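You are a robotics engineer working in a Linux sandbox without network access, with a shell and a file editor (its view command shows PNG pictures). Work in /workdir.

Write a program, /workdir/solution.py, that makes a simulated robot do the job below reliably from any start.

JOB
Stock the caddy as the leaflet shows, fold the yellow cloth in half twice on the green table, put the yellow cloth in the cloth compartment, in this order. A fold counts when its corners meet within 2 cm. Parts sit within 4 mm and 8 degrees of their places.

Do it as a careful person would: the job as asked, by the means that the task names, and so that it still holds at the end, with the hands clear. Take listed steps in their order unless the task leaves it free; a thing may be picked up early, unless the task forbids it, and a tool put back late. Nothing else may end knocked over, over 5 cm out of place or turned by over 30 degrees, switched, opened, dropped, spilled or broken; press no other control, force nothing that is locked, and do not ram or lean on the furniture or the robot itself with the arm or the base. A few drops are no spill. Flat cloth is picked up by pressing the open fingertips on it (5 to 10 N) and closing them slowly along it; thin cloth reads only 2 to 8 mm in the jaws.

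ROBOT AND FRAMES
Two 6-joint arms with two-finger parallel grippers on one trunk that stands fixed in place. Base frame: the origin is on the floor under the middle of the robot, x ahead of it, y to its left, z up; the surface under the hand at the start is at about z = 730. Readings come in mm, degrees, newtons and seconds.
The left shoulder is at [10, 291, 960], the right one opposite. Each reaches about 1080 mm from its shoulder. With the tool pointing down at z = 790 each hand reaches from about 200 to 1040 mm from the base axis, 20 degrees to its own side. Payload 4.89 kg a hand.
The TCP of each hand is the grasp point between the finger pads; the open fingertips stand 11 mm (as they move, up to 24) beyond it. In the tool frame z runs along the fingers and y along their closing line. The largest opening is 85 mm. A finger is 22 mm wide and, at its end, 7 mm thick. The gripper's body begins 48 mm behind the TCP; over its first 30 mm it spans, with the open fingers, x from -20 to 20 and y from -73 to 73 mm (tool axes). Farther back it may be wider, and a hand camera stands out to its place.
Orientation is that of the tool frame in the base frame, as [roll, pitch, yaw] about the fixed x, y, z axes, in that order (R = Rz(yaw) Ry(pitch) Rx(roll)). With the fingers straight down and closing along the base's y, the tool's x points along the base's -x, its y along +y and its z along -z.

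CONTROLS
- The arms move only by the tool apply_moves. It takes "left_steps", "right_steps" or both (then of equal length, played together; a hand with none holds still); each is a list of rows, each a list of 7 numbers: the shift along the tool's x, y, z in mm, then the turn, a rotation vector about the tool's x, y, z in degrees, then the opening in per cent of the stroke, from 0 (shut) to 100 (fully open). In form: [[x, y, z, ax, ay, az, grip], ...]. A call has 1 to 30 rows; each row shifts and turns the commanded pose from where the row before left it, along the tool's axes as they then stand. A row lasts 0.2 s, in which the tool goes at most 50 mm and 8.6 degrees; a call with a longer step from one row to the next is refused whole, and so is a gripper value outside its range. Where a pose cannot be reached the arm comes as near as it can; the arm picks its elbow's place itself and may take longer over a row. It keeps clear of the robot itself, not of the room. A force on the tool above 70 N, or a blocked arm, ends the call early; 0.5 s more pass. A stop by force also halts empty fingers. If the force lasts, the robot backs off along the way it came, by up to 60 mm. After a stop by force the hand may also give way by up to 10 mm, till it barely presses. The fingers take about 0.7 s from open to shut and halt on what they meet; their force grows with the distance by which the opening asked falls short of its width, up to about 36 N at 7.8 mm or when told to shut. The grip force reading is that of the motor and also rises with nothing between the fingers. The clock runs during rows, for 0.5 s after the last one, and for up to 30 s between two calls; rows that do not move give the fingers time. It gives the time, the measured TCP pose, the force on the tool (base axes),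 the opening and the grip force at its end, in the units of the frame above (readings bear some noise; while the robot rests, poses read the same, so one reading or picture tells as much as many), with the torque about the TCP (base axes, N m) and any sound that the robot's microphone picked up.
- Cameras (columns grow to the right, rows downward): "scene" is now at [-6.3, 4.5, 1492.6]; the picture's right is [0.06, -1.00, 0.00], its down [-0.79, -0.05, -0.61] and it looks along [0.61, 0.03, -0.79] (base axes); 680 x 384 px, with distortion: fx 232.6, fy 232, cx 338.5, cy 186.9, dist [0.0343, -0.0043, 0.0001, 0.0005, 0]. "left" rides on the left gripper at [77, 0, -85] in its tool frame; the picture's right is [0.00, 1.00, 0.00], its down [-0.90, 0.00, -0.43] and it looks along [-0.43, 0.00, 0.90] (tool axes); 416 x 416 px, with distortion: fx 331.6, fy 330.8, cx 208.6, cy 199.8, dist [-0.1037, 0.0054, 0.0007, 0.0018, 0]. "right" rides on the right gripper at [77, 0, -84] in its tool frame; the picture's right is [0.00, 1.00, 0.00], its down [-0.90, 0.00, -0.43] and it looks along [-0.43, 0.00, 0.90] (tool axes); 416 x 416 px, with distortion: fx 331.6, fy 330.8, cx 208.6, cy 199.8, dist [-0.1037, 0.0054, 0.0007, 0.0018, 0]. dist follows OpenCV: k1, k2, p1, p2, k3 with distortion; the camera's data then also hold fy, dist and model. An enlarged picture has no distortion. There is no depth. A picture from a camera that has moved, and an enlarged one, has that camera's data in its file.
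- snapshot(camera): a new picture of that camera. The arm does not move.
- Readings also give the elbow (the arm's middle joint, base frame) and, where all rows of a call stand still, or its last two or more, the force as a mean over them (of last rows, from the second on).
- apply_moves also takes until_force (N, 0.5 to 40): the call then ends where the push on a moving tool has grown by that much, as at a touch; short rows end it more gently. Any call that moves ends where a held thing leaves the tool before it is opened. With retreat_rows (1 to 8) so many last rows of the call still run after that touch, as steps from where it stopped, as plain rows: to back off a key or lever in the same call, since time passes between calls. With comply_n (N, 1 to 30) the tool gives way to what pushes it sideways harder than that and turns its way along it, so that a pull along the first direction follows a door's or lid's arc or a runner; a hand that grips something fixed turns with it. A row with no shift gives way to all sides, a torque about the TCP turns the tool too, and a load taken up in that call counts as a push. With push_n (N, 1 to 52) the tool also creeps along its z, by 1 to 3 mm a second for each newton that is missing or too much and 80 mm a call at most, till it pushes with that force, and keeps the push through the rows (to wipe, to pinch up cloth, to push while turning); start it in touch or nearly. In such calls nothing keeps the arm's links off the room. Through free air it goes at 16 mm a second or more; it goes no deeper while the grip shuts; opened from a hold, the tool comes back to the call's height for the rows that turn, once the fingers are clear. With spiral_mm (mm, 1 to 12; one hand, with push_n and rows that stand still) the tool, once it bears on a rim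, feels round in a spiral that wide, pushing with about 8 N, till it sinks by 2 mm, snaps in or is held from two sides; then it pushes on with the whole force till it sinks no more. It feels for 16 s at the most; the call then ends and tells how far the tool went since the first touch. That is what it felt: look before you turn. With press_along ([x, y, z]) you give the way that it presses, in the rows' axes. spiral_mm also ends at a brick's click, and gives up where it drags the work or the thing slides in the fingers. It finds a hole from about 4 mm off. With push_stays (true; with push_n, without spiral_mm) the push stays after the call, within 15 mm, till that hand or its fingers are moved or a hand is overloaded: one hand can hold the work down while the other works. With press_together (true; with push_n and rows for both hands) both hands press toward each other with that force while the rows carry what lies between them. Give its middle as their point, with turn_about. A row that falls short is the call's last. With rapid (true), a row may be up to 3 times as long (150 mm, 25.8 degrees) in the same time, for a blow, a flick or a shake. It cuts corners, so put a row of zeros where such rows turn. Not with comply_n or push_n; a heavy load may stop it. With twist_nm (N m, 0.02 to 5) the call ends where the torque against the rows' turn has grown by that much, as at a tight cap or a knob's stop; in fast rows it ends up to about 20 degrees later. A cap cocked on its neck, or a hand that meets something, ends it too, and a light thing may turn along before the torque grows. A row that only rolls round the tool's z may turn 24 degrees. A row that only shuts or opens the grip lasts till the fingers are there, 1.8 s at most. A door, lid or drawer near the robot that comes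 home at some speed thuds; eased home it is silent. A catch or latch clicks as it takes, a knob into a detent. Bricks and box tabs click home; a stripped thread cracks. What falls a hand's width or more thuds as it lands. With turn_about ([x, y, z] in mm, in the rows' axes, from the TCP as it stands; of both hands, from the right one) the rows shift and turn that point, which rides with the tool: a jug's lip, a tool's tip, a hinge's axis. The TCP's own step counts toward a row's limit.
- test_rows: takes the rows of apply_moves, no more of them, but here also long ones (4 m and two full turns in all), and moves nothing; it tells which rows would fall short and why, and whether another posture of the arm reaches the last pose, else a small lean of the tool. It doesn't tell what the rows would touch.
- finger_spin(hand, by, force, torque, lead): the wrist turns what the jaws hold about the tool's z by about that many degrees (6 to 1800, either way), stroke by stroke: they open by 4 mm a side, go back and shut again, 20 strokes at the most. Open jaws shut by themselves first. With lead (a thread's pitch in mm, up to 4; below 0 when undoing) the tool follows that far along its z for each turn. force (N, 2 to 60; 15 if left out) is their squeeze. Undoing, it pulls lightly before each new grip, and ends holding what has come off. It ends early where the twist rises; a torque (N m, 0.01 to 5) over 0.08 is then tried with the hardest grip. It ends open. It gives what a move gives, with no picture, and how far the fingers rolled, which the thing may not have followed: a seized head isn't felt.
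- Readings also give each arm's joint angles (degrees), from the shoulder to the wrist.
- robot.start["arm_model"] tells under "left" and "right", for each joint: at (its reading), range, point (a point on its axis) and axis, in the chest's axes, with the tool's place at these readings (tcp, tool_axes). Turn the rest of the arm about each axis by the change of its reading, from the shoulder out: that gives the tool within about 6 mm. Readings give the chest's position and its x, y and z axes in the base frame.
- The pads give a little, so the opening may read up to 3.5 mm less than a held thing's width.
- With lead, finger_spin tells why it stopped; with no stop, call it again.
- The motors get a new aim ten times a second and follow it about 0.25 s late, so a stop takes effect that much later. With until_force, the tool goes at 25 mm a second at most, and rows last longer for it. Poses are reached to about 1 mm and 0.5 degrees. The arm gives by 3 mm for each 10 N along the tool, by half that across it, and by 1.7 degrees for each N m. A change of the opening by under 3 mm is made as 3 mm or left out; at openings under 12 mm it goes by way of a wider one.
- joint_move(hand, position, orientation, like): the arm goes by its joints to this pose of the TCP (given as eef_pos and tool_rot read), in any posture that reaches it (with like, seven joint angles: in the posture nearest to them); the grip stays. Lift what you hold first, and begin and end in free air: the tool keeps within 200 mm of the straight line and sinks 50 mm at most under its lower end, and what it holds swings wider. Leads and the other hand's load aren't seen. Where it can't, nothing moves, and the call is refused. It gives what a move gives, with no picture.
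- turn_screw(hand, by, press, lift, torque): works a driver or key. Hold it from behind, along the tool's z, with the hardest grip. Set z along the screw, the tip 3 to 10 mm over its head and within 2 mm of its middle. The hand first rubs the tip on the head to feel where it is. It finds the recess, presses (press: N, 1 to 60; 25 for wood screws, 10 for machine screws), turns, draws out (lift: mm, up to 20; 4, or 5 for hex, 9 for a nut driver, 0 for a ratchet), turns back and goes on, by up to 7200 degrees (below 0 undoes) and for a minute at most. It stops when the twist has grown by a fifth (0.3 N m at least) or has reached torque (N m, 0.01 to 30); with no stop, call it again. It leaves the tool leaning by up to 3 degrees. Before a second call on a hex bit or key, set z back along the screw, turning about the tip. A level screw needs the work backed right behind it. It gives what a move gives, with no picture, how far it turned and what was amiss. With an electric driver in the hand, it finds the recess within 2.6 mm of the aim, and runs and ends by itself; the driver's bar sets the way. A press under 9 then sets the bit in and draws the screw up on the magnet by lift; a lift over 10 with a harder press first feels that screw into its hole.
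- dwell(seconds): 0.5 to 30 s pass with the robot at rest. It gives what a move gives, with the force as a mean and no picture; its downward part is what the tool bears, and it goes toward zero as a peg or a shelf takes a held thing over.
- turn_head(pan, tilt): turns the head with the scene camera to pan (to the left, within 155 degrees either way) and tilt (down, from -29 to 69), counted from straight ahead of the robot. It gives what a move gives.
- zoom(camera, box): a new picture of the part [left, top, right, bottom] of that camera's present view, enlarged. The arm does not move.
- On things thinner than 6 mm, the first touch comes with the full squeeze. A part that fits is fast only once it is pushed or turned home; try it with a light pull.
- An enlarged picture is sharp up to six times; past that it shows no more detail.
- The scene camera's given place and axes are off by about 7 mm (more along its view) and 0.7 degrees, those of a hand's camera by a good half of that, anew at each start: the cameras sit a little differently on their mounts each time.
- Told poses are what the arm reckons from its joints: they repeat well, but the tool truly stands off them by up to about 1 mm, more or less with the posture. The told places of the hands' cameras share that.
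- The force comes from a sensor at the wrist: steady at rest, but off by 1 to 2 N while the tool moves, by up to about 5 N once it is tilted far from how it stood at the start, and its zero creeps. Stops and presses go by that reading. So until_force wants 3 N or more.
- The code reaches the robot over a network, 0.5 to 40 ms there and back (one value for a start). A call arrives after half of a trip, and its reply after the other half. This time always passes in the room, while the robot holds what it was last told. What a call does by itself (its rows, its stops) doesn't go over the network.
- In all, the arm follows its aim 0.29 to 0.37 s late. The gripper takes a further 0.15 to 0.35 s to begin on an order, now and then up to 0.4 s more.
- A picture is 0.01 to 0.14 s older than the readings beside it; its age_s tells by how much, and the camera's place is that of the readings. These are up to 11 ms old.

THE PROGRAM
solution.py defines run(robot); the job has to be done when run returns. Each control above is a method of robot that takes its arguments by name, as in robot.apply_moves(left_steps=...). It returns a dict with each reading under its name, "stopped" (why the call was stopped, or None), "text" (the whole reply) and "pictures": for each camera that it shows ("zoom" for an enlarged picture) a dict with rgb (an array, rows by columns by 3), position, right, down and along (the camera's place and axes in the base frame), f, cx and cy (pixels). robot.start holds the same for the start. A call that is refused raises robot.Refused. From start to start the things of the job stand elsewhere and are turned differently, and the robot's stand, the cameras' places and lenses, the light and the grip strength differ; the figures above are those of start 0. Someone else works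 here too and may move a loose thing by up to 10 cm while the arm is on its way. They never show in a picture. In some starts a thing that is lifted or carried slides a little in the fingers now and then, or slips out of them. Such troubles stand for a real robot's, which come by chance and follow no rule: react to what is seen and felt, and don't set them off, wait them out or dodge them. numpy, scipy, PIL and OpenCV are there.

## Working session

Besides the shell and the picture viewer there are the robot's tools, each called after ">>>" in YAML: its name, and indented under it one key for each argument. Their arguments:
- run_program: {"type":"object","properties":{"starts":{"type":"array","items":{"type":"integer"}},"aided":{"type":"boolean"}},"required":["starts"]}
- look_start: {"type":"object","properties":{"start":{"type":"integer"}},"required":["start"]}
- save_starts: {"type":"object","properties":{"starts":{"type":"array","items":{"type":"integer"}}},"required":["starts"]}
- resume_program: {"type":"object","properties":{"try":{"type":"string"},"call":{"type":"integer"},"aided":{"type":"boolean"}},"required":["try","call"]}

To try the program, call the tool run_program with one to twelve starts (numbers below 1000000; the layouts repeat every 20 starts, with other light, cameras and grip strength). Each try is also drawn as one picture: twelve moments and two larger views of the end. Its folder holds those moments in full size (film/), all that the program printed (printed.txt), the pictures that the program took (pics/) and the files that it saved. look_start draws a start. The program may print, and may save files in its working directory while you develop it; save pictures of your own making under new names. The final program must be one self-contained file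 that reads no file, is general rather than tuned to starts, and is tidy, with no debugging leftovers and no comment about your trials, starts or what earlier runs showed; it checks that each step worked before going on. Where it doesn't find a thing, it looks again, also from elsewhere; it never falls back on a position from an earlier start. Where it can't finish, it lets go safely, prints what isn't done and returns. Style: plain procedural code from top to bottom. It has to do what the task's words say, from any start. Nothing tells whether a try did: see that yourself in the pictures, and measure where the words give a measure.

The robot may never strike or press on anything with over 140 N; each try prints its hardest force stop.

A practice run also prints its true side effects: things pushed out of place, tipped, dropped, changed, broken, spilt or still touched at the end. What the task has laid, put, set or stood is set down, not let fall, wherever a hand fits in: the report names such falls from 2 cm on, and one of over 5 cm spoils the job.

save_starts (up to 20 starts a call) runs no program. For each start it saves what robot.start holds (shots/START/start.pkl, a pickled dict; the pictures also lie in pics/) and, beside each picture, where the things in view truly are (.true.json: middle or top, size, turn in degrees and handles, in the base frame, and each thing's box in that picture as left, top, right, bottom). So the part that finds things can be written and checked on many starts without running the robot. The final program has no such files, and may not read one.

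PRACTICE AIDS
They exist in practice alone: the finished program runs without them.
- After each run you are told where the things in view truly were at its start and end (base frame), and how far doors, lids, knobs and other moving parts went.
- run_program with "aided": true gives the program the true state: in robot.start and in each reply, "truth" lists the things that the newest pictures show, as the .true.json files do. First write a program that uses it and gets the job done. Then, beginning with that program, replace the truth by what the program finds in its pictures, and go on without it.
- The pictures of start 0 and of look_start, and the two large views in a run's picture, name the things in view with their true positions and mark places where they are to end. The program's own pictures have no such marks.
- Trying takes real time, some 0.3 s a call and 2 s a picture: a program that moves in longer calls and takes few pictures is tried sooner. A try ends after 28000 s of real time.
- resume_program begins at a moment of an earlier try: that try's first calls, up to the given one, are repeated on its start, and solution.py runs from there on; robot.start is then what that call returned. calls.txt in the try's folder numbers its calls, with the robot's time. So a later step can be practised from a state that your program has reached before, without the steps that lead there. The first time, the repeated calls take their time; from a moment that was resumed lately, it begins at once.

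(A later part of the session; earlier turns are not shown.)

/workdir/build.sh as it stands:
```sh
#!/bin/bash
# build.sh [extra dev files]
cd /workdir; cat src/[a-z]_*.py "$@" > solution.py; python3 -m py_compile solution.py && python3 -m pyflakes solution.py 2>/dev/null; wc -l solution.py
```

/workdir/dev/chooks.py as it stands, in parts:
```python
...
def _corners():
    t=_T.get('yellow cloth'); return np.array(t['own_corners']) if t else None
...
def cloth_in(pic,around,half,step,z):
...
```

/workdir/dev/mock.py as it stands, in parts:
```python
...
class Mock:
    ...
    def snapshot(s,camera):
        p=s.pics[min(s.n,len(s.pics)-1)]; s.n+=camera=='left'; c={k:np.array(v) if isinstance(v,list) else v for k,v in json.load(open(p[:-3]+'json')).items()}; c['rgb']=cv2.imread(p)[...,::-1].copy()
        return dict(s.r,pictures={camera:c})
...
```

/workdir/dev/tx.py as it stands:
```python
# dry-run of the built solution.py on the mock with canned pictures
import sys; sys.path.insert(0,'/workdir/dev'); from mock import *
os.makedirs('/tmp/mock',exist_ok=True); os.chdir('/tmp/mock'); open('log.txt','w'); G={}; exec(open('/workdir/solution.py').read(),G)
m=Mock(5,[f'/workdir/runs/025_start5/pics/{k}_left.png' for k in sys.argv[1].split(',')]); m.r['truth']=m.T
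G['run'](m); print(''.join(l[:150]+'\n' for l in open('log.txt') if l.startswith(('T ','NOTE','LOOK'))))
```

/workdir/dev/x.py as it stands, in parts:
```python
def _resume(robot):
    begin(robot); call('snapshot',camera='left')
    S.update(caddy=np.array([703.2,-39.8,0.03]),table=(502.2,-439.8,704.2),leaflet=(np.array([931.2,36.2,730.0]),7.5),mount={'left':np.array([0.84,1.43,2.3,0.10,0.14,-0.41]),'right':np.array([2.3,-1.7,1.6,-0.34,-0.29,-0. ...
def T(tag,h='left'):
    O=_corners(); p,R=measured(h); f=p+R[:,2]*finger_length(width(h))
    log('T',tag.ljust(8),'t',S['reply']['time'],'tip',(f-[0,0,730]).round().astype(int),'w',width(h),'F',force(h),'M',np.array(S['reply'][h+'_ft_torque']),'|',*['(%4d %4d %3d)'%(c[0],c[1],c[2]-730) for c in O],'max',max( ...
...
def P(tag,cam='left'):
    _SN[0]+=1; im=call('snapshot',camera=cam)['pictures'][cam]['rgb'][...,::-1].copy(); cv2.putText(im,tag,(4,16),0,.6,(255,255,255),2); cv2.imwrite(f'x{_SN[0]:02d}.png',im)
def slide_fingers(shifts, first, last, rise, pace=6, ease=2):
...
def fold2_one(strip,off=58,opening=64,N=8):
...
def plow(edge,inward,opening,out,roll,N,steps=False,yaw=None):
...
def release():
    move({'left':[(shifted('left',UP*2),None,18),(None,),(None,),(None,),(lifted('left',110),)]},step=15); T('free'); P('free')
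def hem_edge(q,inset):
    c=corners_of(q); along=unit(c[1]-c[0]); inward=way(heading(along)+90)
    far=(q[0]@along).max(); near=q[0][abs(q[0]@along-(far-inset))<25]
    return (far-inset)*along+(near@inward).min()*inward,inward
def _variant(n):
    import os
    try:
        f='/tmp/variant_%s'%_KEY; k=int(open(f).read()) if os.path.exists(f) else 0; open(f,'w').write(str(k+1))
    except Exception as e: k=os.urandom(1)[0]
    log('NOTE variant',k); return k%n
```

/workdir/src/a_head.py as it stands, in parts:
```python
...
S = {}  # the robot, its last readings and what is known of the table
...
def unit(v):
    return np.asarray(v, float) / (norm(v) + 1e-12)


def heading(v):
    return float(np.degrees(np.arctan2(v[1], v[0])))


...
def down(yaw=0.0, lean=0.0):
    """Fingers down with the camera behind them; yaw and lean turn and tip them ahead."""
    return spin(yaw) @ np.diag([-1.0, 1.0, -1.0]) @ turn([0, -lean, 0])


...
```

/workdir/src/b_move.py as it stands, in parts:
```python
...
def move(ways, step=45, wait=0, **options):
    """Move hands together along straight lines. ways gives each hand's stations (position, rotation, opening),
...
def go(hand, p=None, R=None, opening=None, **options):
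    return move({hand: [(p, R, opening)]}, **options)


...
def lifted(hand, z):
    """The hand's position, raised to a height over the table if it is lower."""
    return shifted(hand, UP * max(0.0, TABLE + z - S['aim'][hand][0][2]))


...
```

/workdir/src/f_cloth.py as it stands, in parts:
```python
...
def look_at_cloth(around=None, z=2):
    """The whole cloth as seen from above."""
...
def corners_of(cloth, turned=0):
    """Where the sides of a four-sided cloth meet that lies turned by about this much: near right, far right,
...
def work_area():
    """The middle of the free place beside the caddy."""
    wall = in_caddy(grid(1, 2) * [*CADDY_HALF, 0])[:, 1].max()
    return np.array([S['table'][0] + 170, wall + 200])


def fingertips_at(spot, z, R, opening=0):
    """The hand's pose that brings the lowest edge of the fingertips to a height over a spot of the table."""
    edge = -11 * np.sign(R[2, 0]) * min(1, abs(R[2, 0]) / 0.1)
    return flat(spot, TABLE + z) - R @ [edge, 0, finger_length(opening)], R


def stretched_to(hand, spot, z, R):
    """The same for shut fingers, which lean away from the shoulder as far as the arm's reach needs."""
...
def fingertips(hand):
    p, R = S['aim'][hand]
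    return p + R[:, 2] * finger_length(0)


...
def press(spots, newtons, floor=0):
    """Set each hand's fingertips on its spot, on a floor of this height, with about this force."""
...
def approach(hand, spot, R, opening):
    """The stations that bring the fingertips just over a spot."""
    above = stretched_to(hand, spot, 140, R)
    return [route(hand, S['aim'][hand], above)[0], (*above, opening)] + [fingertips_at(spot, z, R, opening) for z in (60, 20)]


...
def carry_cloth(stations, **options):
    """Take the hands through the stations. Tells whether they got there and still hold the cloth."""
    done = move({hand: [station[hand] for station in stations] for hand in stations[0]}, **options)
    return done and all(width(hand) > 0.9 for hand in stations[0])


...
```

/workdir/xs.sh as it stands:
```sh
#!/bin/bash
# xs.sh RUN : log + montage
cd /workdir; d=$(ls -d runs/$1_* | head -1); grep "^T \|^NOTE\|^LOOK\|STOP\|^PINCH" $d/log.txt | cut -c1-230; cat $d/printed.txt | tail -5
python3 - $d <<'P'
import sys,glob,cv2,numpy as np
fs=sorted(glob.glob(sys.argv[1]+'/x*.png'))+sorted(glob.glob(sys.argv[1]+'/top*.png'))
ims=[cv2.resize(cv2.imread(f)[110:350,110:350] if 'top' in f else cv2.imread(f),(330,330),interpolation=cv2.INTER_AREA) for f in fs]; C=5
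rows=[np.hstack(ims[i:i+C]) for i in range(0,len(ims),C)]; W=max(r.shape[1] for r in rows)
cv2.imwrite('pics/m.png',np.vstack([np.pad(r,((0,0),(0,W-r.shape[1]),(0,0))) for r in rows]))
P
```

>>> resume_program:
  try: "025_start5"
  call: 86
  aided: true

```text
start 5: the program ran to its end; ended at 235 s after 18 calls; force stops 0; side effects: none; picture: runs/035_start5/film.png
truly, at the start (base frame, mm): contact spray can middle [603.0, -238.0, 778.0], turned -55.0 degrees; screen cleaner middle [935.0, -224.0, 775.0], turned 111.0 degrees; dusting brush middle [939.0, -348.0, 768.0], turned -150.0 degrees; solder dispenser middle [886.0, -276.0, 761.0], turned -124.0 degrees; heat paste middle [729.0, -316.0, 749.0], turned -25.0 degrees; orange tape roll middle [640.0, -322.0, 739.0], turned 114.0 degrees; fuse pack middle [712.0, -202.0, 745.0], turned -67.0 degrees; yellow cloth middle [738.0, 242.0, 749.0], its own corners [[654.0, 287.0, 731.0], [688.0, 223.0, 730.0], [808.0, 166.0, 731.0], [713.0, 296.0, 733.0]], 22% lying open; green table top [848.0, 127.0, 730.0], turned -90.0 degrees; cloth compartment top [769.0, -40.0, 736.0], turned -90.0 degrees; grey caddy middle [703.0, -40.0, 744.0], turned -90.0 degrees
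truly, at the end (base frame, mm): contact spray can middle [603.0, -238.0, 778.0], turned -55.0 degrees; screen cleaner middle [935.0, -224.0, 775.0], turned 111.0 degrees; dusting brush middle [939.0, -348.0, 768.0], turned -150.0 degrees; solder dispenser middle [886.0, -276.0, 761.0], turned -124.0 degrees; heat paste middle [729.0, -316.0, 749.0], turned -25.0 degrees; orange tape roll middle [640.0, -322.0, 739.0], turned 114.0 degrees; fuse pack middle [712.0, -202.0, 745.0], turned -67.0 degrees; yellow cloth middle [639.0, 325.0, 736.0], its own corners [[700.0, 395.0, 735.0], [675.0, 327.0, 770.0], [701.0, 393.0, 749.0], [703.0, 385.0, 734.0]], 24% lying open; green table top [848.0, 127.0, 730.0], turned -90.0 degrees; cloth compartment top [769.0, -40.0, 736.0], turned -90.0 degrees; grey caddy middle [703.0, -40.0, 744.0], turned -90.0 degrees
```

>>> resume_program:
  try: "025_start5"
  call: 86
  aided: true

```text
start 5: the program ran to its end; ended at 235 s after 18 calls; force stops 0; side effects: none; picture: runs/036_start5/film.png
truly, at the start (base frame, mm): contact spray can middle [603.0, -238.0, 778.0], turned -55.0 degrees; screen cleaner middle [935.0, -224.0, 775.0], turned 111.0 degrees; dusting brush middle [939.0, -348.0, 768.0], turned -150.0 degrees; solder dispenser middle [886.0, -276.0, 761.0], turned -124.0 degrees; heat paste middle [729.0, -316.0, 749.0], turned -25.0 degrees; orange tape roll middle [640.0, -322.0, 739.0], turned 114.0 degrees; fuse pack middle [712.0, -202.0, 745.0], turned -67.0 degrees; yellow cloth middle [738.0, 242.0, 749.0], its own corners [[654.0, 287.0, 731.0], [688.0, 223.0, 730.0], [808.0, 166.0, 731.0], [713.0, 296.0, 733.0]], 22% lying open; green table top [848.0, 127.0, 730.0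], turned -90.0 degrees; cloth compartment top [769.0, -40.0, 736.0], turned -90.0 degrees; grey caddy middle [703.0, -40.0, 744.0], turned -90.0 degrees
truly, at the end (base frame, mm): contact spray can middle [603.0, -238.0, 778.0], turned -55.0 degrees; screen cleaner middle [935.0, -224.0, 775.0], turned 111.0 degrees; dusting brush middle [939.0, -348.0, 768.0], turned -150.0 degrees; solder dispenser middle [886.0, -276.0, 761.0], turned -124.0 degrees; heat paste middle [729.0, -316.0, 749.0], turned -25.0 degrees; orange tape roll middle [640.0, -322.0, 739.0], turned 114.0 degrees; fuse pack middle [712.0, -202.0, 745.0], turned -67.0 degrees; yellow cloth middle [642.0, 325.0, 736.0], its own corners [[700.0, 394.0, 734.0], [690.0, 375.0, 748.0], [696.0, 391.0, 756.0], [703.0, 385.0, 732.0]], 24% lying open; green table top [848.0, 127.0, 730.0], turned -90.0 degrees; cloth compartment top [769.0, -40.0, 736.0], turned -90.0 degrees; grey caddy middle [703.0, -40.0, 744.0], turned -90.0 degrees
```

```bash
cd /workdir; ./xs.sh 035; cp pics/m.png pics/m1.png; ./xs.sh 036; python3 -c "
import cv2,numpy as np
a,b=cv2.imread('pics/m1.png'),cv2.imread('pics/m.png')
f=lambda m:np.hstack([m[:330],m[330:660,330:660]])
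cv2.imwrite('pics/m.png',np.vstack([f(a),f(b)]))"
```

```text
NOTE 18:52:22
LOOK 1 _run_co t 211.0 open 0.50 sides [134.5 272.1 136.3 272.5] miss [1.11 -2.3 -2.8 0.41] gaps (274 8 272 10 281 265)
T strip    t 211.0 tip [697 254 380] w 85.2 F [-0.20 1.10 -0.90] M [-0.15 0.00 0.03] | ( 700  395   6) ( 703  121   1) ( 705  114   5) ( 703  386   4) max 281 open 0.50
NOTE variant 0
NOTE 50 50
T pressed  t 218.8 tip [655 130 1] w 51.2 F [-1.8 -1.40 9.1] M [-0.23 0.04 -0.01] | ( 700  395   6) ( 703  121   1) ( 705  114   5) ( 703  386   4) max 281 open 0.50
T shut     t 221.9 tip [656 154 1] w 3.6 F [0.20 -3.7 10.1] M [0.01 -0.09 -0.01] | ( 700  395   6) ( 699  144   1) ( 679  130  23) ( 702  386   5) max 266 open 0.45
T half     t 224.0 tip [654 250 84] w 2.8 F [0.40 0.20 -0.50] M [-0.02 0.04 -0.02] | ( 700  394   6) ( 678  210  58) ( 709  248  90) ( 703  385   5) max 192 open 0.31
T near     t 226.0 tip [654 343 29] w 2.8 F [-0.50 0.00 0.20] M [0.02 -0.09 -0.01] | ( 700  394   6) ( 680  305  28) ( 708  345  36) ( 703  385   5) max 94 open 0.25
T laid     t 227.5 tip [654 363 7] w 2.8 F [0.30 0.80 0.30] M [-0.10 0.01 0.01] | ( 700  395   5) ( 667  325  34) ( 702  377  26) ( 703  385   4) max 83 open 0.24
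T free     t 231.0 tip [653 393 87] w 18.0 F [0.20 0.50 -0.60] M [-0.03 0.02 -0.02] | ( 700  395   5) ( 675  327  40) ( 701  393  19) ( 703  385   4) max 80 open 0.24
LOOK 2 module t 234.6 open 0.24 sides [135.0 131.1 134.5 127.7] miss [0.07 2.2 -1.9 0.44] gaps (80 74 17 10 14 74)
NOTE 18:54:22
LOOK 1 _run_co t 211.0 open 0.50 sides [134.5 272.1 136.3 272.5] miss [1.11 -2.3 -2.8 0.41] gaps (274 8 272 10 281 265)
T strip    t 211.0 tip [697 254 380] w 85.2 F [-0.20 1.10 -0.90] M [-0.15 0.00 0.03] | ( 700  395   6) ( 703  121   1) ( 705  114   5) ( 703  386   4) max 281 open 0.50
NOTE variant 1
NOTE 28 50
T pressed  t 218.8 tip [677 131 1] w 51.2 F [-1.7 -1.10 8.9] M [-0.27 0.13 -0.02] | ( 700  395   6) ( 703  121   1) ( 705  115   8) ( 703  386   4) max 280 open 0.50
T shut     t 221.9 tip [678 155 1] w 4.0 F [-0.30 -3.5 10.1] M [0.02 -0.09 -0.01] | ( 700  394   6) ( 694  153  10) ( 702  147  11) ( 703  384   5) max 247 open 0.46
T half     t 224.0 tip [677 250 85] w 3.2 F [0.40 0.00 -0.40] M [0.01 0.03 -0.02] | ( 700  394   6) ( 693  249  93) ( 702  245  95) ( 703  384   5) max 174 open 0.32
T near     t 225.9 tip [676 343 29] w 3.2 F [-0.50 0.00 0.40] M [0.03 -0.09 -0.01] | ( 700  394   6) ( 692  342  38) ( 701  338  39) ( 703  384   5) max 65 open 0.25
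T laid     t 227.5 tip [676 364 8] w 3.2 F [0.10 1.10 -0.10] M [-0.14 0.00 0.00] | ( 700  394   6) ( 692  363  16) ( 701  360  17) ( 703  385   6) max 36 open 0.24
T free     t 231.0 tip [675 393 88] w 18.0 F [0.50 0.10 -0.50] M [0.02 0.06 -0.03] | ( 700  394   4) ( 690  375  18) ( 696  391  26) ( 703  385   2) max 26 open 0.24
LOOK 2 module t 234.5 open 0.24 sides [136.4 130.3 134.3 127.6] miss [0.44 4.0 -0.68 1.48] gaps (26 19 26 10 23 23)
```

View /workdir/pics/m.png

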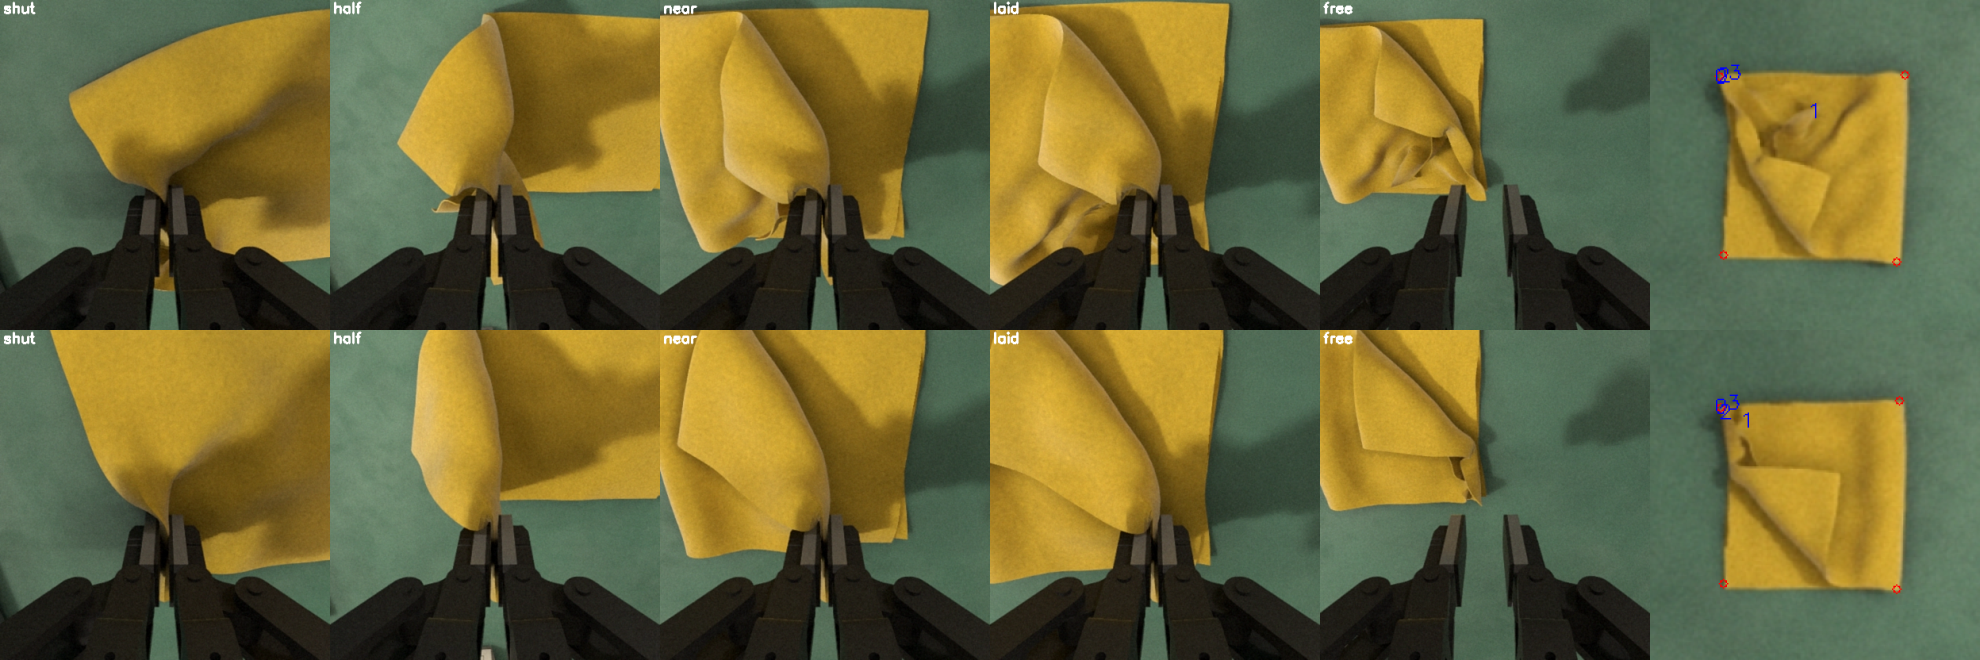

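```bash
cd /workdir; for s in $(ls -d runs/025_* | sed 's/.*start//' | sort -n); do echo "== $s"; awk '/^PINCH/{a=$2} /^#/{if($0~/iron|hover/)a="iron"} /^LOOK/{g=$0; sub(/.*gaps /,"",g); printf "%s %s t%d o%s %s | ", $2, substr(a,1,4), $5, $7, g; a="-"} /^FLAT/{exit}' runs/025_start$s/log.txt | cut -c1-1500; echo; done
```

```text
== 0
1  t50 o0.32 (64 127 158 137 192 113) | 2 drag t74 o0.34 (244 137 208 161 363 83) | 3 stre t99 o0.63 (260 262 173 228 375 116) | 4 stre t118 o0.61 (262 245 155 229 361 118) | 5 stre t136 o0.61 (264 231 149 230 361 115) | 6 stre t162 o0.84 (259 225 245 269 358 344) | 7 iron t181 o0.90 (264 243 260 268 381 350) | 8 iron t198 o0.91 (268 245 264 264 383 352) | 9 iron t214 o0.96 (273 260 268 266 383 371) | 10 iron t232 o0.98 (273 263 270 274 384 379) | 11 iron t247 o0.98 (275 267 269 273 383 383) | 12 stre t278 o0.97 (271 269 265 268 381 377) | 13 iron t298 o0.99 (269 268 272 276 381 385) | 14 iron t312 o0.99 (273 267 270 275 381 386) | 

== 1
1  t50 o0.21 (65 126 147 72 190 49) | 2 drag t73 o0.40 (263 170 201 224 375 41) | 3 stre t99 o0.74 (226 254 154 227 347 249) | 4 stre t125 o0.74 (245 213 119 243 330 232) | 5 stre t152 o0.70 (254 201 106 239 315 229) | 6 stre t174 o0.66 (251 190 103 225 299 222) | 7 stre t199 o0.68 (252 182 99 225 289 223) | 8 stre t222 o0.65 (247 173 100 219 276 223) | 9 stre t247 o0.64 (247 152 119 216 277 223) | 10 stre t271 o0.63 (260 158 117 208 267 237) | 11 stre t295 o0.60 (240 137 100 209 257 204) | 12 stre t320 o0.60 (242 146 93 209 256 206) | 13 stre t344 o0.59 (238 147 76 218 250 198) | 14 stre t373 o0.59 (237 140 91 222 262 199) | 15 stre t400 o0.59 (238 139 97 238 278 199) | 16 stre t424 o0.52 (238 121 80 222 254 178) | 17 stre t451 o0.49 (236 111 80 211 245 169) | 18 stre t478 o0.46 (239 107 57 213 208 164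) | 19 drag t504 o0.41 (239 185 167 203 364 76) | 20 stre t532 o0.80 (233 218 247 228 379 266) | 21 stre t558 o0.77 (223 196 243 225 370 241) | 22 stre t584 o0.70 (238 169 227 240 343 266) | 23 stre t608 o0.66 (239 145 202 239 324 249) | 24 stre t632 o0.65 (242 149 197 236 329 242) | 25 stre t661 o0.58 (232 113 171 230 284 228) | 26 stre t689 o0.56 (219 128 155 230 280 223) | 27 stre t719 o0.59 (225 147 110 241 257 233) | 28 stre t746 o0.58 (226 140 106 240 247 231) | 29 stre t773 o0.59 (231 139 111 240 256 229) | 30 stre t801 o0.60 (229 141 109 241 251 232) | 31 stre t829 o0.60 (243 142 110 237 246 240) | 

== 2
1  t50 o0.19 (79 114 164 72 185 100) | 2 drag t75 o0.34 (150 186 201 159 332 93) | 3 stre t90 o0.33 (146 169 191 158 312 96) | 4 drag t116 o0.42 (132 200 185 195 322 77) | 5 stre t143 o0.47 (129 195 175 145 309 24) | 6 drag t158 o0.48 (127 198 176 144 308 24) | 7 stre t187 o0.52 (93 226 166 157 303 118) | 8 stre t215 o0.84 (265 252 247 159 373 264) | 9 stre t237 o0.89 (264 228 255 271 354 365) | 10 iron t259 o0.95 (275 248 263 268 364 381) | 11 iron t275 o0.96 (272 261 270 266 378 379) | 12 iron t293 o0.96 (275 257 267 271 380 377) | 13 iron t308 o0.96 (273 260 271 268 381 377) | 14 iron t321 o0.97 (276 258 272 273 378 385) | 15 stre t350 o0.94 (264 263 269 265 371 380) | 16 iron t367 o0.95 (272 257 261 271 377 374) | 17 - t369 o0.95 (272 257 261 271 377 374) | 18 iron t383 o0.97 (269 268 271 269 383 378) | 19 iron t399 o0.98 (274 271 270 271 383 385) | 20 - t401 o0.98 (274 271 270 271 383 385) | 21 iron t418 o0.97 (275 266 267 274 386 379) | 22 - t420 o0.97 (275 266 267 274 386 379) | 23 stre t451 o0.97 (268 262 271 274 382 378) | 24 iron t465 o0.96 (258 271 271 272 386 372) | 25 iron t483 o0.97 (273 267 267 274 388 377) | 26 iron t497 o0.98 (271 269 273 274 385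 384) | 

== 3
1  t51 o0.28 (73 132 163 163 204 140) | 2 drag t76 o0.46 (210 259 221 239 379 42) | 3 - t78 o0.46 (210 259 221 239 379 42) | 4 stre t105 o0.50 (246 269 229 229 387 49) | 5 stre t130 o0.74 (242 253 250 206 369 298) | 6 stre t156 o0.75 (237 248 263 220 369 313) | 7 stre t181 o0.68 (218 238 251 221 362 290) | 8 stre t205 o0.69 (231 221 262 223 355 306) | 9 stre t230 o0.58 (232 141 241 229 287 307) | 10 stre t258 o0.54 (225 129 228 226 259 306) | 11 stre t283 o0.56 (226 132 227 235 257 313) | 12 stre t306 o0.57 (220 133 216 230 250 306) | 13 stre t331 o0.57 (228 151 211 172 267 276) | 14 stre t357 o0.60 (229 176 230 149 283 279) | 15 stre t380 o0.62 (235 188 237 137 285 286) | 16 stre t406 o0.56 (228 168 215 139 268 270) | 17 stre t431 o0.57 (225 186 213 139 283 259) | 18 stre t459 o0.58 (220 196 215 141 291 255) | 19 stre t486 o0.56 (216 188 214 147 289 253) | 20 stre t513 o0.56 (221 188 215 137 288 252) | 21 stre t541 o0.55 (215 189 209 134 285 244) | 22 stre t568 o0.56 (220 196 214 135 291 248) | 23 stre t595 o0.58 (221 203 220 121 288 251) | 24 stre t622 o0.58 (222 206 217 123 293 246) | 25 stre t652 o0.58 (220 209 218 127 297 246) | 26 stre t679 o0.57 (220 204 216 131 297 244) | 27 stre t706 o0.55 (215 189 212 134 287 244) | 28 stre t734 o0.57 (219 196 217 137 295 249) | 29 stre t760 o0.57 (219 192 218 141 295 249) | 30 stre t788 o0.56 (212 185 216 151 289 252) | 31 stre t812 o0.57 (206 191 217 155 291 252) | 32 stre t836 o0.57 (208 184 215 156 284 257) | 

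== 4
1  t48 o0.22 (68 142 143 75 210 33) | 2 drag t71 o0.42 (160 220 227 152 370 9) | 3 stre t88 o0.42 (160 218 224 154 369 6) | 4 drag t113 o0.47 (194 226 216 164 374 65) | 5 stre t130 o0.47 (202 220 213 167 375 65) | 6 drag t155 o0.44 (165 255 242 169 388 19) | 7 stre t181 o0.66 (105 251 231 251 344 229) | 8 stre t204 o0.73 (128 260 260 273 373 253) | 9 stre t221 o0.73 (129 263 263 256 372 247) | 10 stre t247 o0.78 (242 184 229 242 277 350) | 11 stre t273 o0.84 (259 241 249 251 352 355) | 12 iron t287 o0.86 (257 191 259 255 324 355) | 13 - t289 o0.86 (257 191 259 255 324 355) | 14 iron t307 o0.89 (264 214 261 257 338 366) | 15 iron t325 o0.88 (267 213 258 265 348 360) | 16 iron t337 o0.87 (263 216 258 255 349 353) | 17 iron t355 o0.89 (269 217 258 259 346 364) | 18 stre t370 o0.84 (262 204 257 261 340 355) | 19 iron t384 o0.85 (263 218 253 250 348 349) | 20 - t385 o0.85 (263 218 253 250 348 349) | 21 iron t402 o0.87 (272 218 248 262 354 352) | 22 - t404 o0.87 (272 218 248 262 354 352) | 23 iron t424 o0.90 (273 222 257 262 351 366) | 24 stre t438 o0.85 (269 203 256 265 347 354) | 25 iron t451 o0.76 (259 219 214 255 320 345) | 26 stre t479 o0.86 (269 220 243 258 346 353) | 27 iron t493 o0.87 (267 220 248 252 343 355) | 28 - t495 o0.87 (267 220 248 252 343 355) | 29 - t497 o0.87 (267 220 248 252 343 355) | 30 - t498 o0.87 (267 220 248 252 343 355) | 31 iron t515 o0.87 (270 221 246 255 349 352) | 32 iron t533 o0.89 (270 223 251 261 345 364) | 33 iron t546 o0.87 (266 223 251 255 349 

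== 5
1  t50 o0.21 (72 133 161 60 196 77) | 2 drag t74 o0.39 (167 212 260 147 368 133) | 3 stre t100 o0.59 (271 227 232 149 368 138) | 4 stre t121 o0.57 (262 223 230 147 366 133) | 5 stre t147 o0.85 (259 242 264 268 371 358) | 6 iron t161 o0.93 (261 269 269 263 392 359) | 7 iron t179 o0.97 (270 271 273 272 391 376) | 

== 7
1  t49 o0.23 (63 132 149 117 193 105) | 2 drag t72 o0.29 (205 80 86 247 268 55) | 3 stre t101 o0.45 (194 267 190 253 341 91) | 4 drag t129 o0.46 (193 225 191 211 374 35) | 5 stre t154 o0.63 (196 173 185 249 331 219) | 6 stre t171 o0.61 (191 175 191 237 327 219) | 7 stre t196 o0.60 (214 152 218 192 304 243) | 8 stre t221 o0.64 (230 157 264 137 313 258) | 9 stre t236 o0.64 (226 149 263 142 306 259) | 10 stre t256 o0.63 (227 151 269 114 299 260) | 11 stre t278 o0.62 (226 139 262 143 295 266) | 12 stre t303 o0.69 (208 157 266 243 306 305) | 13 stre t326 o0.66 (240 146 257 150 289 289) | 14 stre t346 o0.63 (233 152 261 135 281 289) | 15 stre t368 o0.63 (215 137 248 176 275 282) | 16 stre t386 o0.60 (211 144 253 163 277 278) | 17 stre t409 o0.61 (217 150 248 147 267 283) | 18 stre t435 o0.63 (202 187 262 125 261 288) | 19 stre t458 o0.66 (210 177 259 163 297 280) | 20 stre t484 o0.59 (202 176 254 156 279 283) | 21 stre t508 o0.62 (205 171 254 153 284 275) | 22 stre t535 o0.62 (178 185 238 165 250 288) | 23 stre t561 o0.57 (176 203 211 202 318 235) | 24 stre t587 o0.58 (212 197 234 194 319 273) | 25 stre t611 o0.56 (207 211 224 202 327 266) | 26 stre t628 o0.54 (192 217 214 197 318 258) | 27 stre t656 o0.63 (209 192 264 183 328 270) | 28 stre t678 o0.63 (215 167 263 209 326 276) | 29 stre t696 o0.61 (204 170 264 193 317 269) | 30 stre t722 o0.62 (209 167 260 174 306 270) | 31 stre t749 o0.63 (226 168 268 161 303 289) | 

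== 9
1  t48 o0.23 (46 144 146 97 189 81) | 2 drag t74 o0.41 (147 216 231 133 362 16) | 3 stre t102 o0.64 (258 258 181 116 291 196) | 4 stre t133 o0.66 (160 243 204 159 217 302) | 5 stre t159 o0.85 (225 255 205 255 303 361) | 6 stre t176 o0.84 (219 258 218 249 309 358) | 7 iron t191 o0.90 (245 263 241 264 354 363) | 8 iron t206 o0.90 (260 251 264 264 372 363) | 9 iron t221 o0.94 (270 270 260 269 380 376) | 10 iron t238 o0.95 (263 249 273 274 364 384) | 11 iron t254 o0.95 (271 267 267 273 382 380) | 

== 11
1  t49 o0.22 (62 140 149 116 202 86) | 2 drag t75 o0.46 (169 220 225 196 331 34) | 3 stre t100 o0.52 (161 222 271 238 334 99) | 4 stre t116 o0.53 (161 222 264 248 330 103) | 5 stre t142 o0.88 (268 262 251 257 380 353) | 6 iron t155 o0.95 (266 263 267 269 384 370) | 7 iron t171 o0.97 (272 271 268 270 384 381) | 

== 13
1  t50 o0.20 (54 129 155 87 183 78) | 2 drag t73 o0.41 (264 129 192 211 360 66) | 3 stre t90 o0.39 (259 127 191 208 353 66) | 4 drag t116 o0.41 (262 147 201 213 364 59) | 5 stre t132 o0.41 (252 154 208 207 363 57) | 6 drag t157 o0.47 (267 152 222 208 377 74) | 7 stre t177 o0.28 (171 17 76 121 182 60) | 8 drag t202 o0.42 (123 124 72 118 76 195) | 9 stre t228 o0.41 (195 242 83 168 107 233) | 10 drag t252 o0.40 (209 182 135 256 368 50) | 11 stre t276 o0.58 (222 146 247 134 332 198) | 12 stre t293 o0.56 (219 160 245 135 339 189) | 13 stre t309 o0.56 (216 166 234 141 339 182) | 14 stre t327 o0.55 (214 171 228 140 341 172) | 15 stre t355 o0.76 (208 173 261 249 338 279) | 16 stre t378 o0.63 (183 175 246 200 306 256) | 17 stre t404 o0.62 (194 171 241 196 313 249) | 18 stre t430 o0.53 (188 152 237 192 302 234) | 19 stre t455 o0.49 (199 145 236 192 295 248) | 20 stre t478 o0.49 (177 149 224 167 274 231) | 21 stre t501 o0.51 (190 164 211 163 273 243) | 22 stre t528 o0.50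 (192 153 203 184 288 225) | 23 stre t556 o0.51 (188 143 208 188 292 214) | 24 stre t583 o0.52 (175 128 206 190 286 188) | 25 stre t609 o0.44 (172 124 208 167 285 169) | 26 drag t634 o0.36 (187 190 203 172 358 15) | 27 stre t659 o0.56 (207 108 215 149 303 166) | 28 stre t685 o0.67 (212 158 235 178 308 247) | 29 stre t709 o0.65 (208 149 245 164 297 248) | 30 stre t731 o0.58 (211 144 230 149 281 247) | 31 stre t754 o0.57 (210 151 233 121 275 243) | 

== 17
1  t51 o0.20 (62 140 173 59 201 51) | 2 drag t76 o0.42 (185 185 263 145 370 107) | 3 stre t102 o0.65 (272 222 245 138 376 153) | 4 stre t119 o0.64 (262 249 258 135 384 147) | 5 stre t136 o0.63 (257 246 258 133 383 144) | 6 stre t162 o0.82 (242 269 254 221 362 331) | 7 stre t185 o0.81 (227 266 259 218 355 328) | 8 stre t200 o0.81 (204 271 270 243 347 348) | 9 stre t216 o0.78 (179 272 271 251 338 345) | 10 stre t239 o0.84 (240 259 229 218 361 304) | 11 stre t263 o0.73 (234 214 258 222 327 330) | 12 stre t287 o0.61 (218 185 244 189 302 292) | 13 stre t303 o0.63 (216 180 244 196 295 298) | 14 stre t327 o0.61 (241 193 213 182 323 261) | 15 stre t352 o0.60 (238 172 248 184 321 278) | 16 stre t377 o0.54 (239 145 230 177 293 275) | 17 stre t401 o0.52 (237 116 205 190 263 268) | 18 stre t426 o0.50 (230 103 180 198 233 260) | 19 stre t452 o0.48 (224 106 175 195 226 258) | 20 stre t478 o0.49 (218 107 186 195 232 260) | 21 stre t505 o0.51 (210 102 214 198 241 269) | 22 stre t530 o0.55 (193 100 214 230 226 279) | 23 stre t556 o0.54 (225 115 214 210 236 295) | 24 stre t583 o0.55 (211 126 215 206 253 280) | 25 stre t610 o0.55 (223 133 228 184 271 277) | 26 stre t635 o0.51 (220 119 221 180 259 270) | 27 stre t662 o0.54 (225 117 228 177 272 265) | 28 stre t689 o0.53 (220 116 228 174 271 259) | 29 stre t714 o0.54 (229 109 232 181 273 268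) | 30 stre t741 o0.53 (232 120 220 159 275 254) | 31 stre t766 o0.55 (242 144 207 144 280 251) | 

== 18
1  t51 o0.27 (66 149 122 116 211 82) | 2 drag t76 o0.39 (256 150 244 188 377 94) | 3 stre t96 o0.40 (252 159 253 177 380 96) | 4 drag t123 o0.41 (216 256 250 231 385 15) | 5 stre t149 o0.61 (257 167 246 229 363 268) | 6 stre t166 o0.60 (248 167 248 231 359 266) | 7 stre t193 o0.82 (254 244 274 241 357 360) | 8 iron t211 o0.88 (255 256 270 267 380 361) | 9 iron t225 o0.96 (273 272 272 267 383 384) | 10 iron t244 o0.98 (272 272 276 273 384 389) | 
```

```bash
cd /workdir; sed -n '/^def flaw(/,/^def /p' dev/f_cloth_025.py; sed -n '/^def plan_edge/,/^def stretch_edge/p' dev/f_cloth_025.py; for s in 0 1 3 4 6 13 16 2 7; do echo "== $s"; awk '/^NOTE edge/{a=substr($4,2,1) substr($5,1,1)} /^NOTE square /{a="sq"} /^PINCH drag/{a="drag"} /^LOOK/{g=$0; sub(/.*gaps /,"",g); printf "%s t%d o%s %s | ", a, $5, $7, ($7>0.8?g:""); a="-"} /^FLAT/{exit}' runs/031_start$s/log.txt | cut -c1-1200; echo; done
```

```text
def flaw(cloth, point):
    """How much the outline at a point differs from a flat corner's. Under 1 is as good as flat."""
    return max(abs(wedge(cloth, point, 16)[1] - 104) / 22, abs(wedge(cloth, point, 40)[1] - 95) / 14)


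def tips(cloth):
def plan_edge(cloth, ends):
    """How both hands can pinch the edge between two tips, the left one first, and lay it down again. Two flat
    corners are taken by a ridge along the edge, which leaves them flat; other tips are taken between the fingers."""
    along = unit(ends[0] - ends[1])
    angle = heading(along)
    if not 35 < angle < 145:
        return None
    direction = -1 if (cloth[1].mean(0) - ends[0]) @ way(angle - 90) > 0 else 1
    inward, goal = -direction * way(angle - 90), lay_ends(direction)[1]
    neat = norm(ends[0] - ends[1]) > 255 and openness(cloth) > 0.7 and all(flaw(cloth, end) < 1 for end in ends)
    cost, grips, yaws = abs(angle - 90) / 120, {}, {}
    for hand, end in zip(HANDS, ends):
        back = -SIDE[hand] * along
        if neat:
            band = cloth[1][abs((cloth[1] - end) @ inward - 45) < 3]
            spot, facings, shift = band[np.argmin(band @ back)] + 17 * back, [angle], 10 * inward
        else:
            middle_line = wedge(cloth, end, 45)[0]
            spot, facings, shift = end + 24 * middle_line, heading(middle_line) + np.array([0, 25, -25]), 10 * back
        options = []
        for yaw in (facing + flip for facing in facings for flip in (0, 180)):
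            lean, final = pinch_lean(hand, spot, yaw, 44), yaw + 90 - angle
            rolls = [stretch_and_roll(hand, *stretched_to(hand, q, 100, down(a)))[1]
                     for q, a in ((spot, yaw), (goal + [0, SIDE[hand] * 120], final))]
            if lean is not None and max(map(abs, rolls)) < 150 and np.ptp(rolls) < 150:
                options.append((abs(lean) / 25 + abs(wrap(yaw - facings[0], 180)) / 30 + 0.2 * (way(final)[1] > 0), yaw, lean))
        if not options:
            return None
        effort, yaw, lean = min(options)
        cost, grips[hand], yaws[hand] = cost + effort, (spot, down(yaw, lean), shift), yaw - angle
    if arms_apart({hand: fingertips_at(grip[0], 0, grip[1]) for hand, grip in grips.items()}) < 135:
        return None
    return cost, grips, yaws, direction, neat


def best_edge(cloth, used):
    """The plan for the two tips that are most likely neighbouring corners of the cloth, or None."""
    points = tips(cloth)
    blunt = [bluntness(cloth, point) for point in points]
    apex = np.argmin([norm(point - used[0]) for point in points]) if len(used) == 1 else None
    best = (8 if len(used) == 1 or openness(cloth) > 0.48 else 3, None)
    for i, j in ((i, j) for i, a in enumerate(points) for j, b in enumerate(points) if 180 < norm(a - b) < 335):
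        length = norm(points[i] - points[j])
        across = (cloth[0] - points[i]) @ way(heading(points[j] - points[i]) + 90)
        overhang = -(across * np.sign(across.mean())).min()
        cost = blunt[i] + blunt[j] + max(0, 262 - length) / 30 + max(0, length - 280) / 25 + max(0, overhang - 10) / 12
        if apex is None:
            cost += (0, 0.5, 3)[sum(any(norm(points[k] - spot) < 60 for spot in used) for k in (i, j))]
        elif apex in (i, j):
            cost += 2 * (length > max(290, np.hypot(*(cloth[0] - points[apex]).T).max() - 10)) - blunt[apex]
        else:
            cost += 3
        plan = cost < best[0] and plan_edge(cloth, (points[i], points[j]))
        if plan and cost + plan[0] < best[0]:
            best = (cost + plan[0], plan[1:])
    return best[1]


def stretch_edge(grips, yaws, direction, neat):
== 0
 t46 o0.32  | drag t70 o0.45  | tt t101 o0.43  | drag t127 o0.33  | tt t157 o0.32  | drag t184 o0.37  | tt t218 o0.52  | rt t248 o0.94 (245 258 259 257 385 333) | rr t288 o0.90 (244 264 268 248 376 347) | rr t322 o0.96 (257 260 265 264 381 359) | sq t336 o0.99 (260 265 268 269 381 369) | rr t376 o0.92 (251 266 264 251 375 355) | rr t410 o0.95 (256 256 266 269 375 365) | 

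== 1
 t45 o0.21  | drag t68 o0.45  | tt t97 o0.44  | rt t126 o0.82 (206 259 246 246 370 305) | rr t157 o0.94 (253 268 269 265 385 360) | rr t190 o0.98 (257 272 265 267 383 367) | sq t207 o0.98 (260 273 266 267 383 371) | rr t241 o0.96 (244 258 257 270 377 350) | rr t274 o0.96 (261 272 271 261 381 372) | 

== 3
 t47 o0.28  | drag t70 o0.40  | tt t103 o0.34  | drag t131 o0.37  | tt t164 o0.65  | tt t195 o0.91 (225 223 275 270 383 310) | rr t232 o0.93 (230 231 267 266 385 310) | rr t264 o0.96 (227 238 270 271 384 321) | rr t303 o0.94 (232 234 254 269 384 310) | rr t340 o0.88 (231 224 238 271 362 316) | rr t372 o0.94 (231 235 255 267 376 319) | sq t385 o0.96 (229 235 262 269 371 330) | sq t397 o0.95 (232 236 268 271 388 318) | 

== 4
 t44 o0.22  | drag t66 o0.49  | - t68 o0.49  | rt t99 o0.47  | drag t131 o0.39  | tt t161 o0.69  | rt t190 o0.94 (242 254 255 265 380 338) | rr t225 o0.94 (253 255 269 264 380 355) | rr t260 o0.95 (271 258 263 269 375 375) | rr t301 o0.98 (270 269 273 273 386 381) | 

== 6
 t43 o0.26  | drag t65 o0.45  | tt t89 o0.14  | drag t113 o0.20  | drag t138 o0.56  | tr t165 o0.78  | rr t199 o0.92 (267 257 246 273 358 379) | rr t240 o0.97 (266 265 261 274 373 381) | sq t253 o0.97 (270 267 265 274 383 377) | sq t266 o0.99 (272 269 268 276 380 388) | 

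== 13
 t46 o0.20  | drag t69 o0.44  | tt t99 o0.62  | rr t128 o0.84 (272 238 262 201 362 327) | rr t168 o0.91 (263 244 276 253 372 361) | rr t200 o0.95 (267 273 264 254 386 362) | rr t239 o0.89 (249 271 275 239 363 366) | rr t273 o0.95 (269 271 269 249 378 370) | rr t311 o0.88 (265 272 275 227 361 372) | rr t345 o0.91 (275 253 255 236 373 348) | sq t357 o0.93 (277 261 259 236 382 347) | sq t369 o0.96 (276 267 260 241 380 358) | 

== 16
 t46 o0.24  | drag t71 o0.33  | rt t100 o0.38  | drag t127 o0.35  | tr t159 o0.34  | drag t185 o0.41  | tt t214 o0.82 (163 238 238 224 340 262) | rr t251 o0.93 (227 260 260 243 352 346) | rr t284 o0.94 (257 246 254 260 372 347) | rr t323 o0.94 (243 257 266 264 375 353) | rr t358 o0.91 (265 247 261 271 376 362) | rr t398 o0.90 (243 263 255 257 372 348) | sq t413 o0.95 (251 264 265 264 374 364) | sq t426 o0.95 (263 262 260 266 388 355) | 

== 2
 t46 o0.19  | drag t71 o0.33  | rt t102 o0.58  | rr t141 o0.86 (225 268 242 270 364 348) | rr t182 o0.90 (236 243 250 271 374 331) | rr t220 o0.79  | rr t259 o0.96 (234 255 269 262 385 332) | rr t296 o0.90 (230 248 272 262 380 333) | rr t331 o0.92 (249 206 272 263 357 341) | rr t362 o0.91 (248 250 273 229 383 321) | rr t397 o0.88 (257 201 267 270 356 344) | rr t433 o0.91 (249 236 269 259 383 332) | 

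== 7
 t44 o0.23  | drag t67 o0.45  | - t69 o0.44  | tt t101 o0.73  | rr t140 o0.92 (275 272 251 275 384 374) | rr t174 o0.99 (262 249 274 265 385 357) | rr t215 o0.92 (274 263 271 237 383 356) | rr t259 o0.90 (264 240 277 248 371 357) | rr t295 o0.90 (275 268 274 206 385 336) | rr t332 o0.93 (272 239 278 256 385 355) | rr t365 o0.93 (276 270 274 229 388 352) | rr t410 o0.89 (272 207 278 262 384 335) | 
```

```bash
cd /workdir; cat >> dev/x.py <<'E'
def pat(spot,yaw,N=6):
    R=down(yaw); move({'left':[(None,R,0),fingertips_at(spot,45,R),(None,),(None,),fingertips_at(spot,12,R)]},step=20,wait=1)
    press({'left':spot},N,5); T('patted'); go('left',lifted('left',110),opening=40); T('off'); P('off')
def tip_of(q,outward): return q[0][np.argmax(q[0]@outward)]
def carry_corner(ahead,end,L):
    R=down(heading(S['aim']['left'][1][:,1])-90); f=fingertips('left')[:2]; st=lambda p,z:{'left':stretched_to('left',p,z,R)}
    carry_cloth([st(f+s*ahead,z) for s,z in((0,12),(0.3*L,0.6*L),(0.8*L,L+25))]+[st(end+(L+25)*ahead,L+25)],step=25,wait=2); T('hang'); P('hang')
    carry_cloth([st(end+b*ahead,z) for b,z in((L+22,L+2),(L-8,L-14),(0.4*L,0.42*L),(0,8))],step=18,wait=1); T('laid'); P('laid')
E
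cat > dev/x1.py <<'E'
_KEY='c'
def run(robot):
    _resume(robot); W=work_area()
    strip=cloth_in(snapshot('left'),W,330,1,4); v=_variant(4)
    fold2_one(strip,66,64,20); q=look_at_cloth(W,8); c=corners_of(q); end=W+[55,-55]
    diag=unit(unit(c[0]-c[1])+unit(c[2]-c[1])); tip=tip_of(q,-diag)
    if v==0: e,inward=hem_edge(q,18); plow(e,inward,44,8,6,14); carry_corner(inward,end,125)
    if v==1: plow(tip,diag,56,6,5,14); inward=diag; carry_corner(diag,end,160)
    if v==2:
        spot=tip+30*diag; R=down(heading(diag)-180); inward=diag
        move({'left':approach('left',spot,R,84)},wait=1); press({'left':spot},8); T('pressed'); P('pressed'); slide_fingers({'left':0*diag},84,0,0,ease=1); T('shut'); P('shut'); carry_corner(diag,end,160)
    if v==3: e,inward=hem_edge(q,28); plow(e,inward,32,6,8,14); carry_corner(inward,end,130)
    release(); pat(_corners().mean(0)[:2],heading(S['aim']['left'][1][:,1])-90); q=look_at_cloth(W,8)
E
./build.sh dev/hooks.py dev/chooks.py dev/x.py dev/x1.py; rm -f /tmp/variant_c; for i in 0 1 2 3; do python3 dev/tx.py 110,110,121 | cut -c1-50 | grep "pressed\|laid \|Err\|off"; done; rm -f /tmp/variant_c
```

```text
1734 solution.py
T pressed  t 23.9 tip [721 215 -1] w 44.0 F [0.00 
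T laid     t 32.6 tip [727 198 8] w 2 F [0.00 0.00
T off      t 42.1 tip [716 243 88] w 40.0 F [0.00 
T pressed  t 23.9 tip [716 221 1] w 56.0 F [0.00 0
T laid     t 34.0 tip [727 198 8] w 2 F [0.00 0.00
T off      t 43.5 tip [716 243 88] w 40.0 F [0.00 
T pressed  t 25.4 tip [710 226 12] w 84.0 F [0.00 
T laid     t 36.7 tip [727 198 8] w 2 F [0.00 0.00
T off      t 46.2 tip [716 243 88] w 40.0 F [0.00 
T pressed  t 23.9 tip [711 210 -2] w 32.0 F [0.00 
T laid     t 33.0 tip [727 198 8] w 2 F [0.00 0.00
T off      t 42.5 tip [716 243 88] w 40.0 F [0.00 
```

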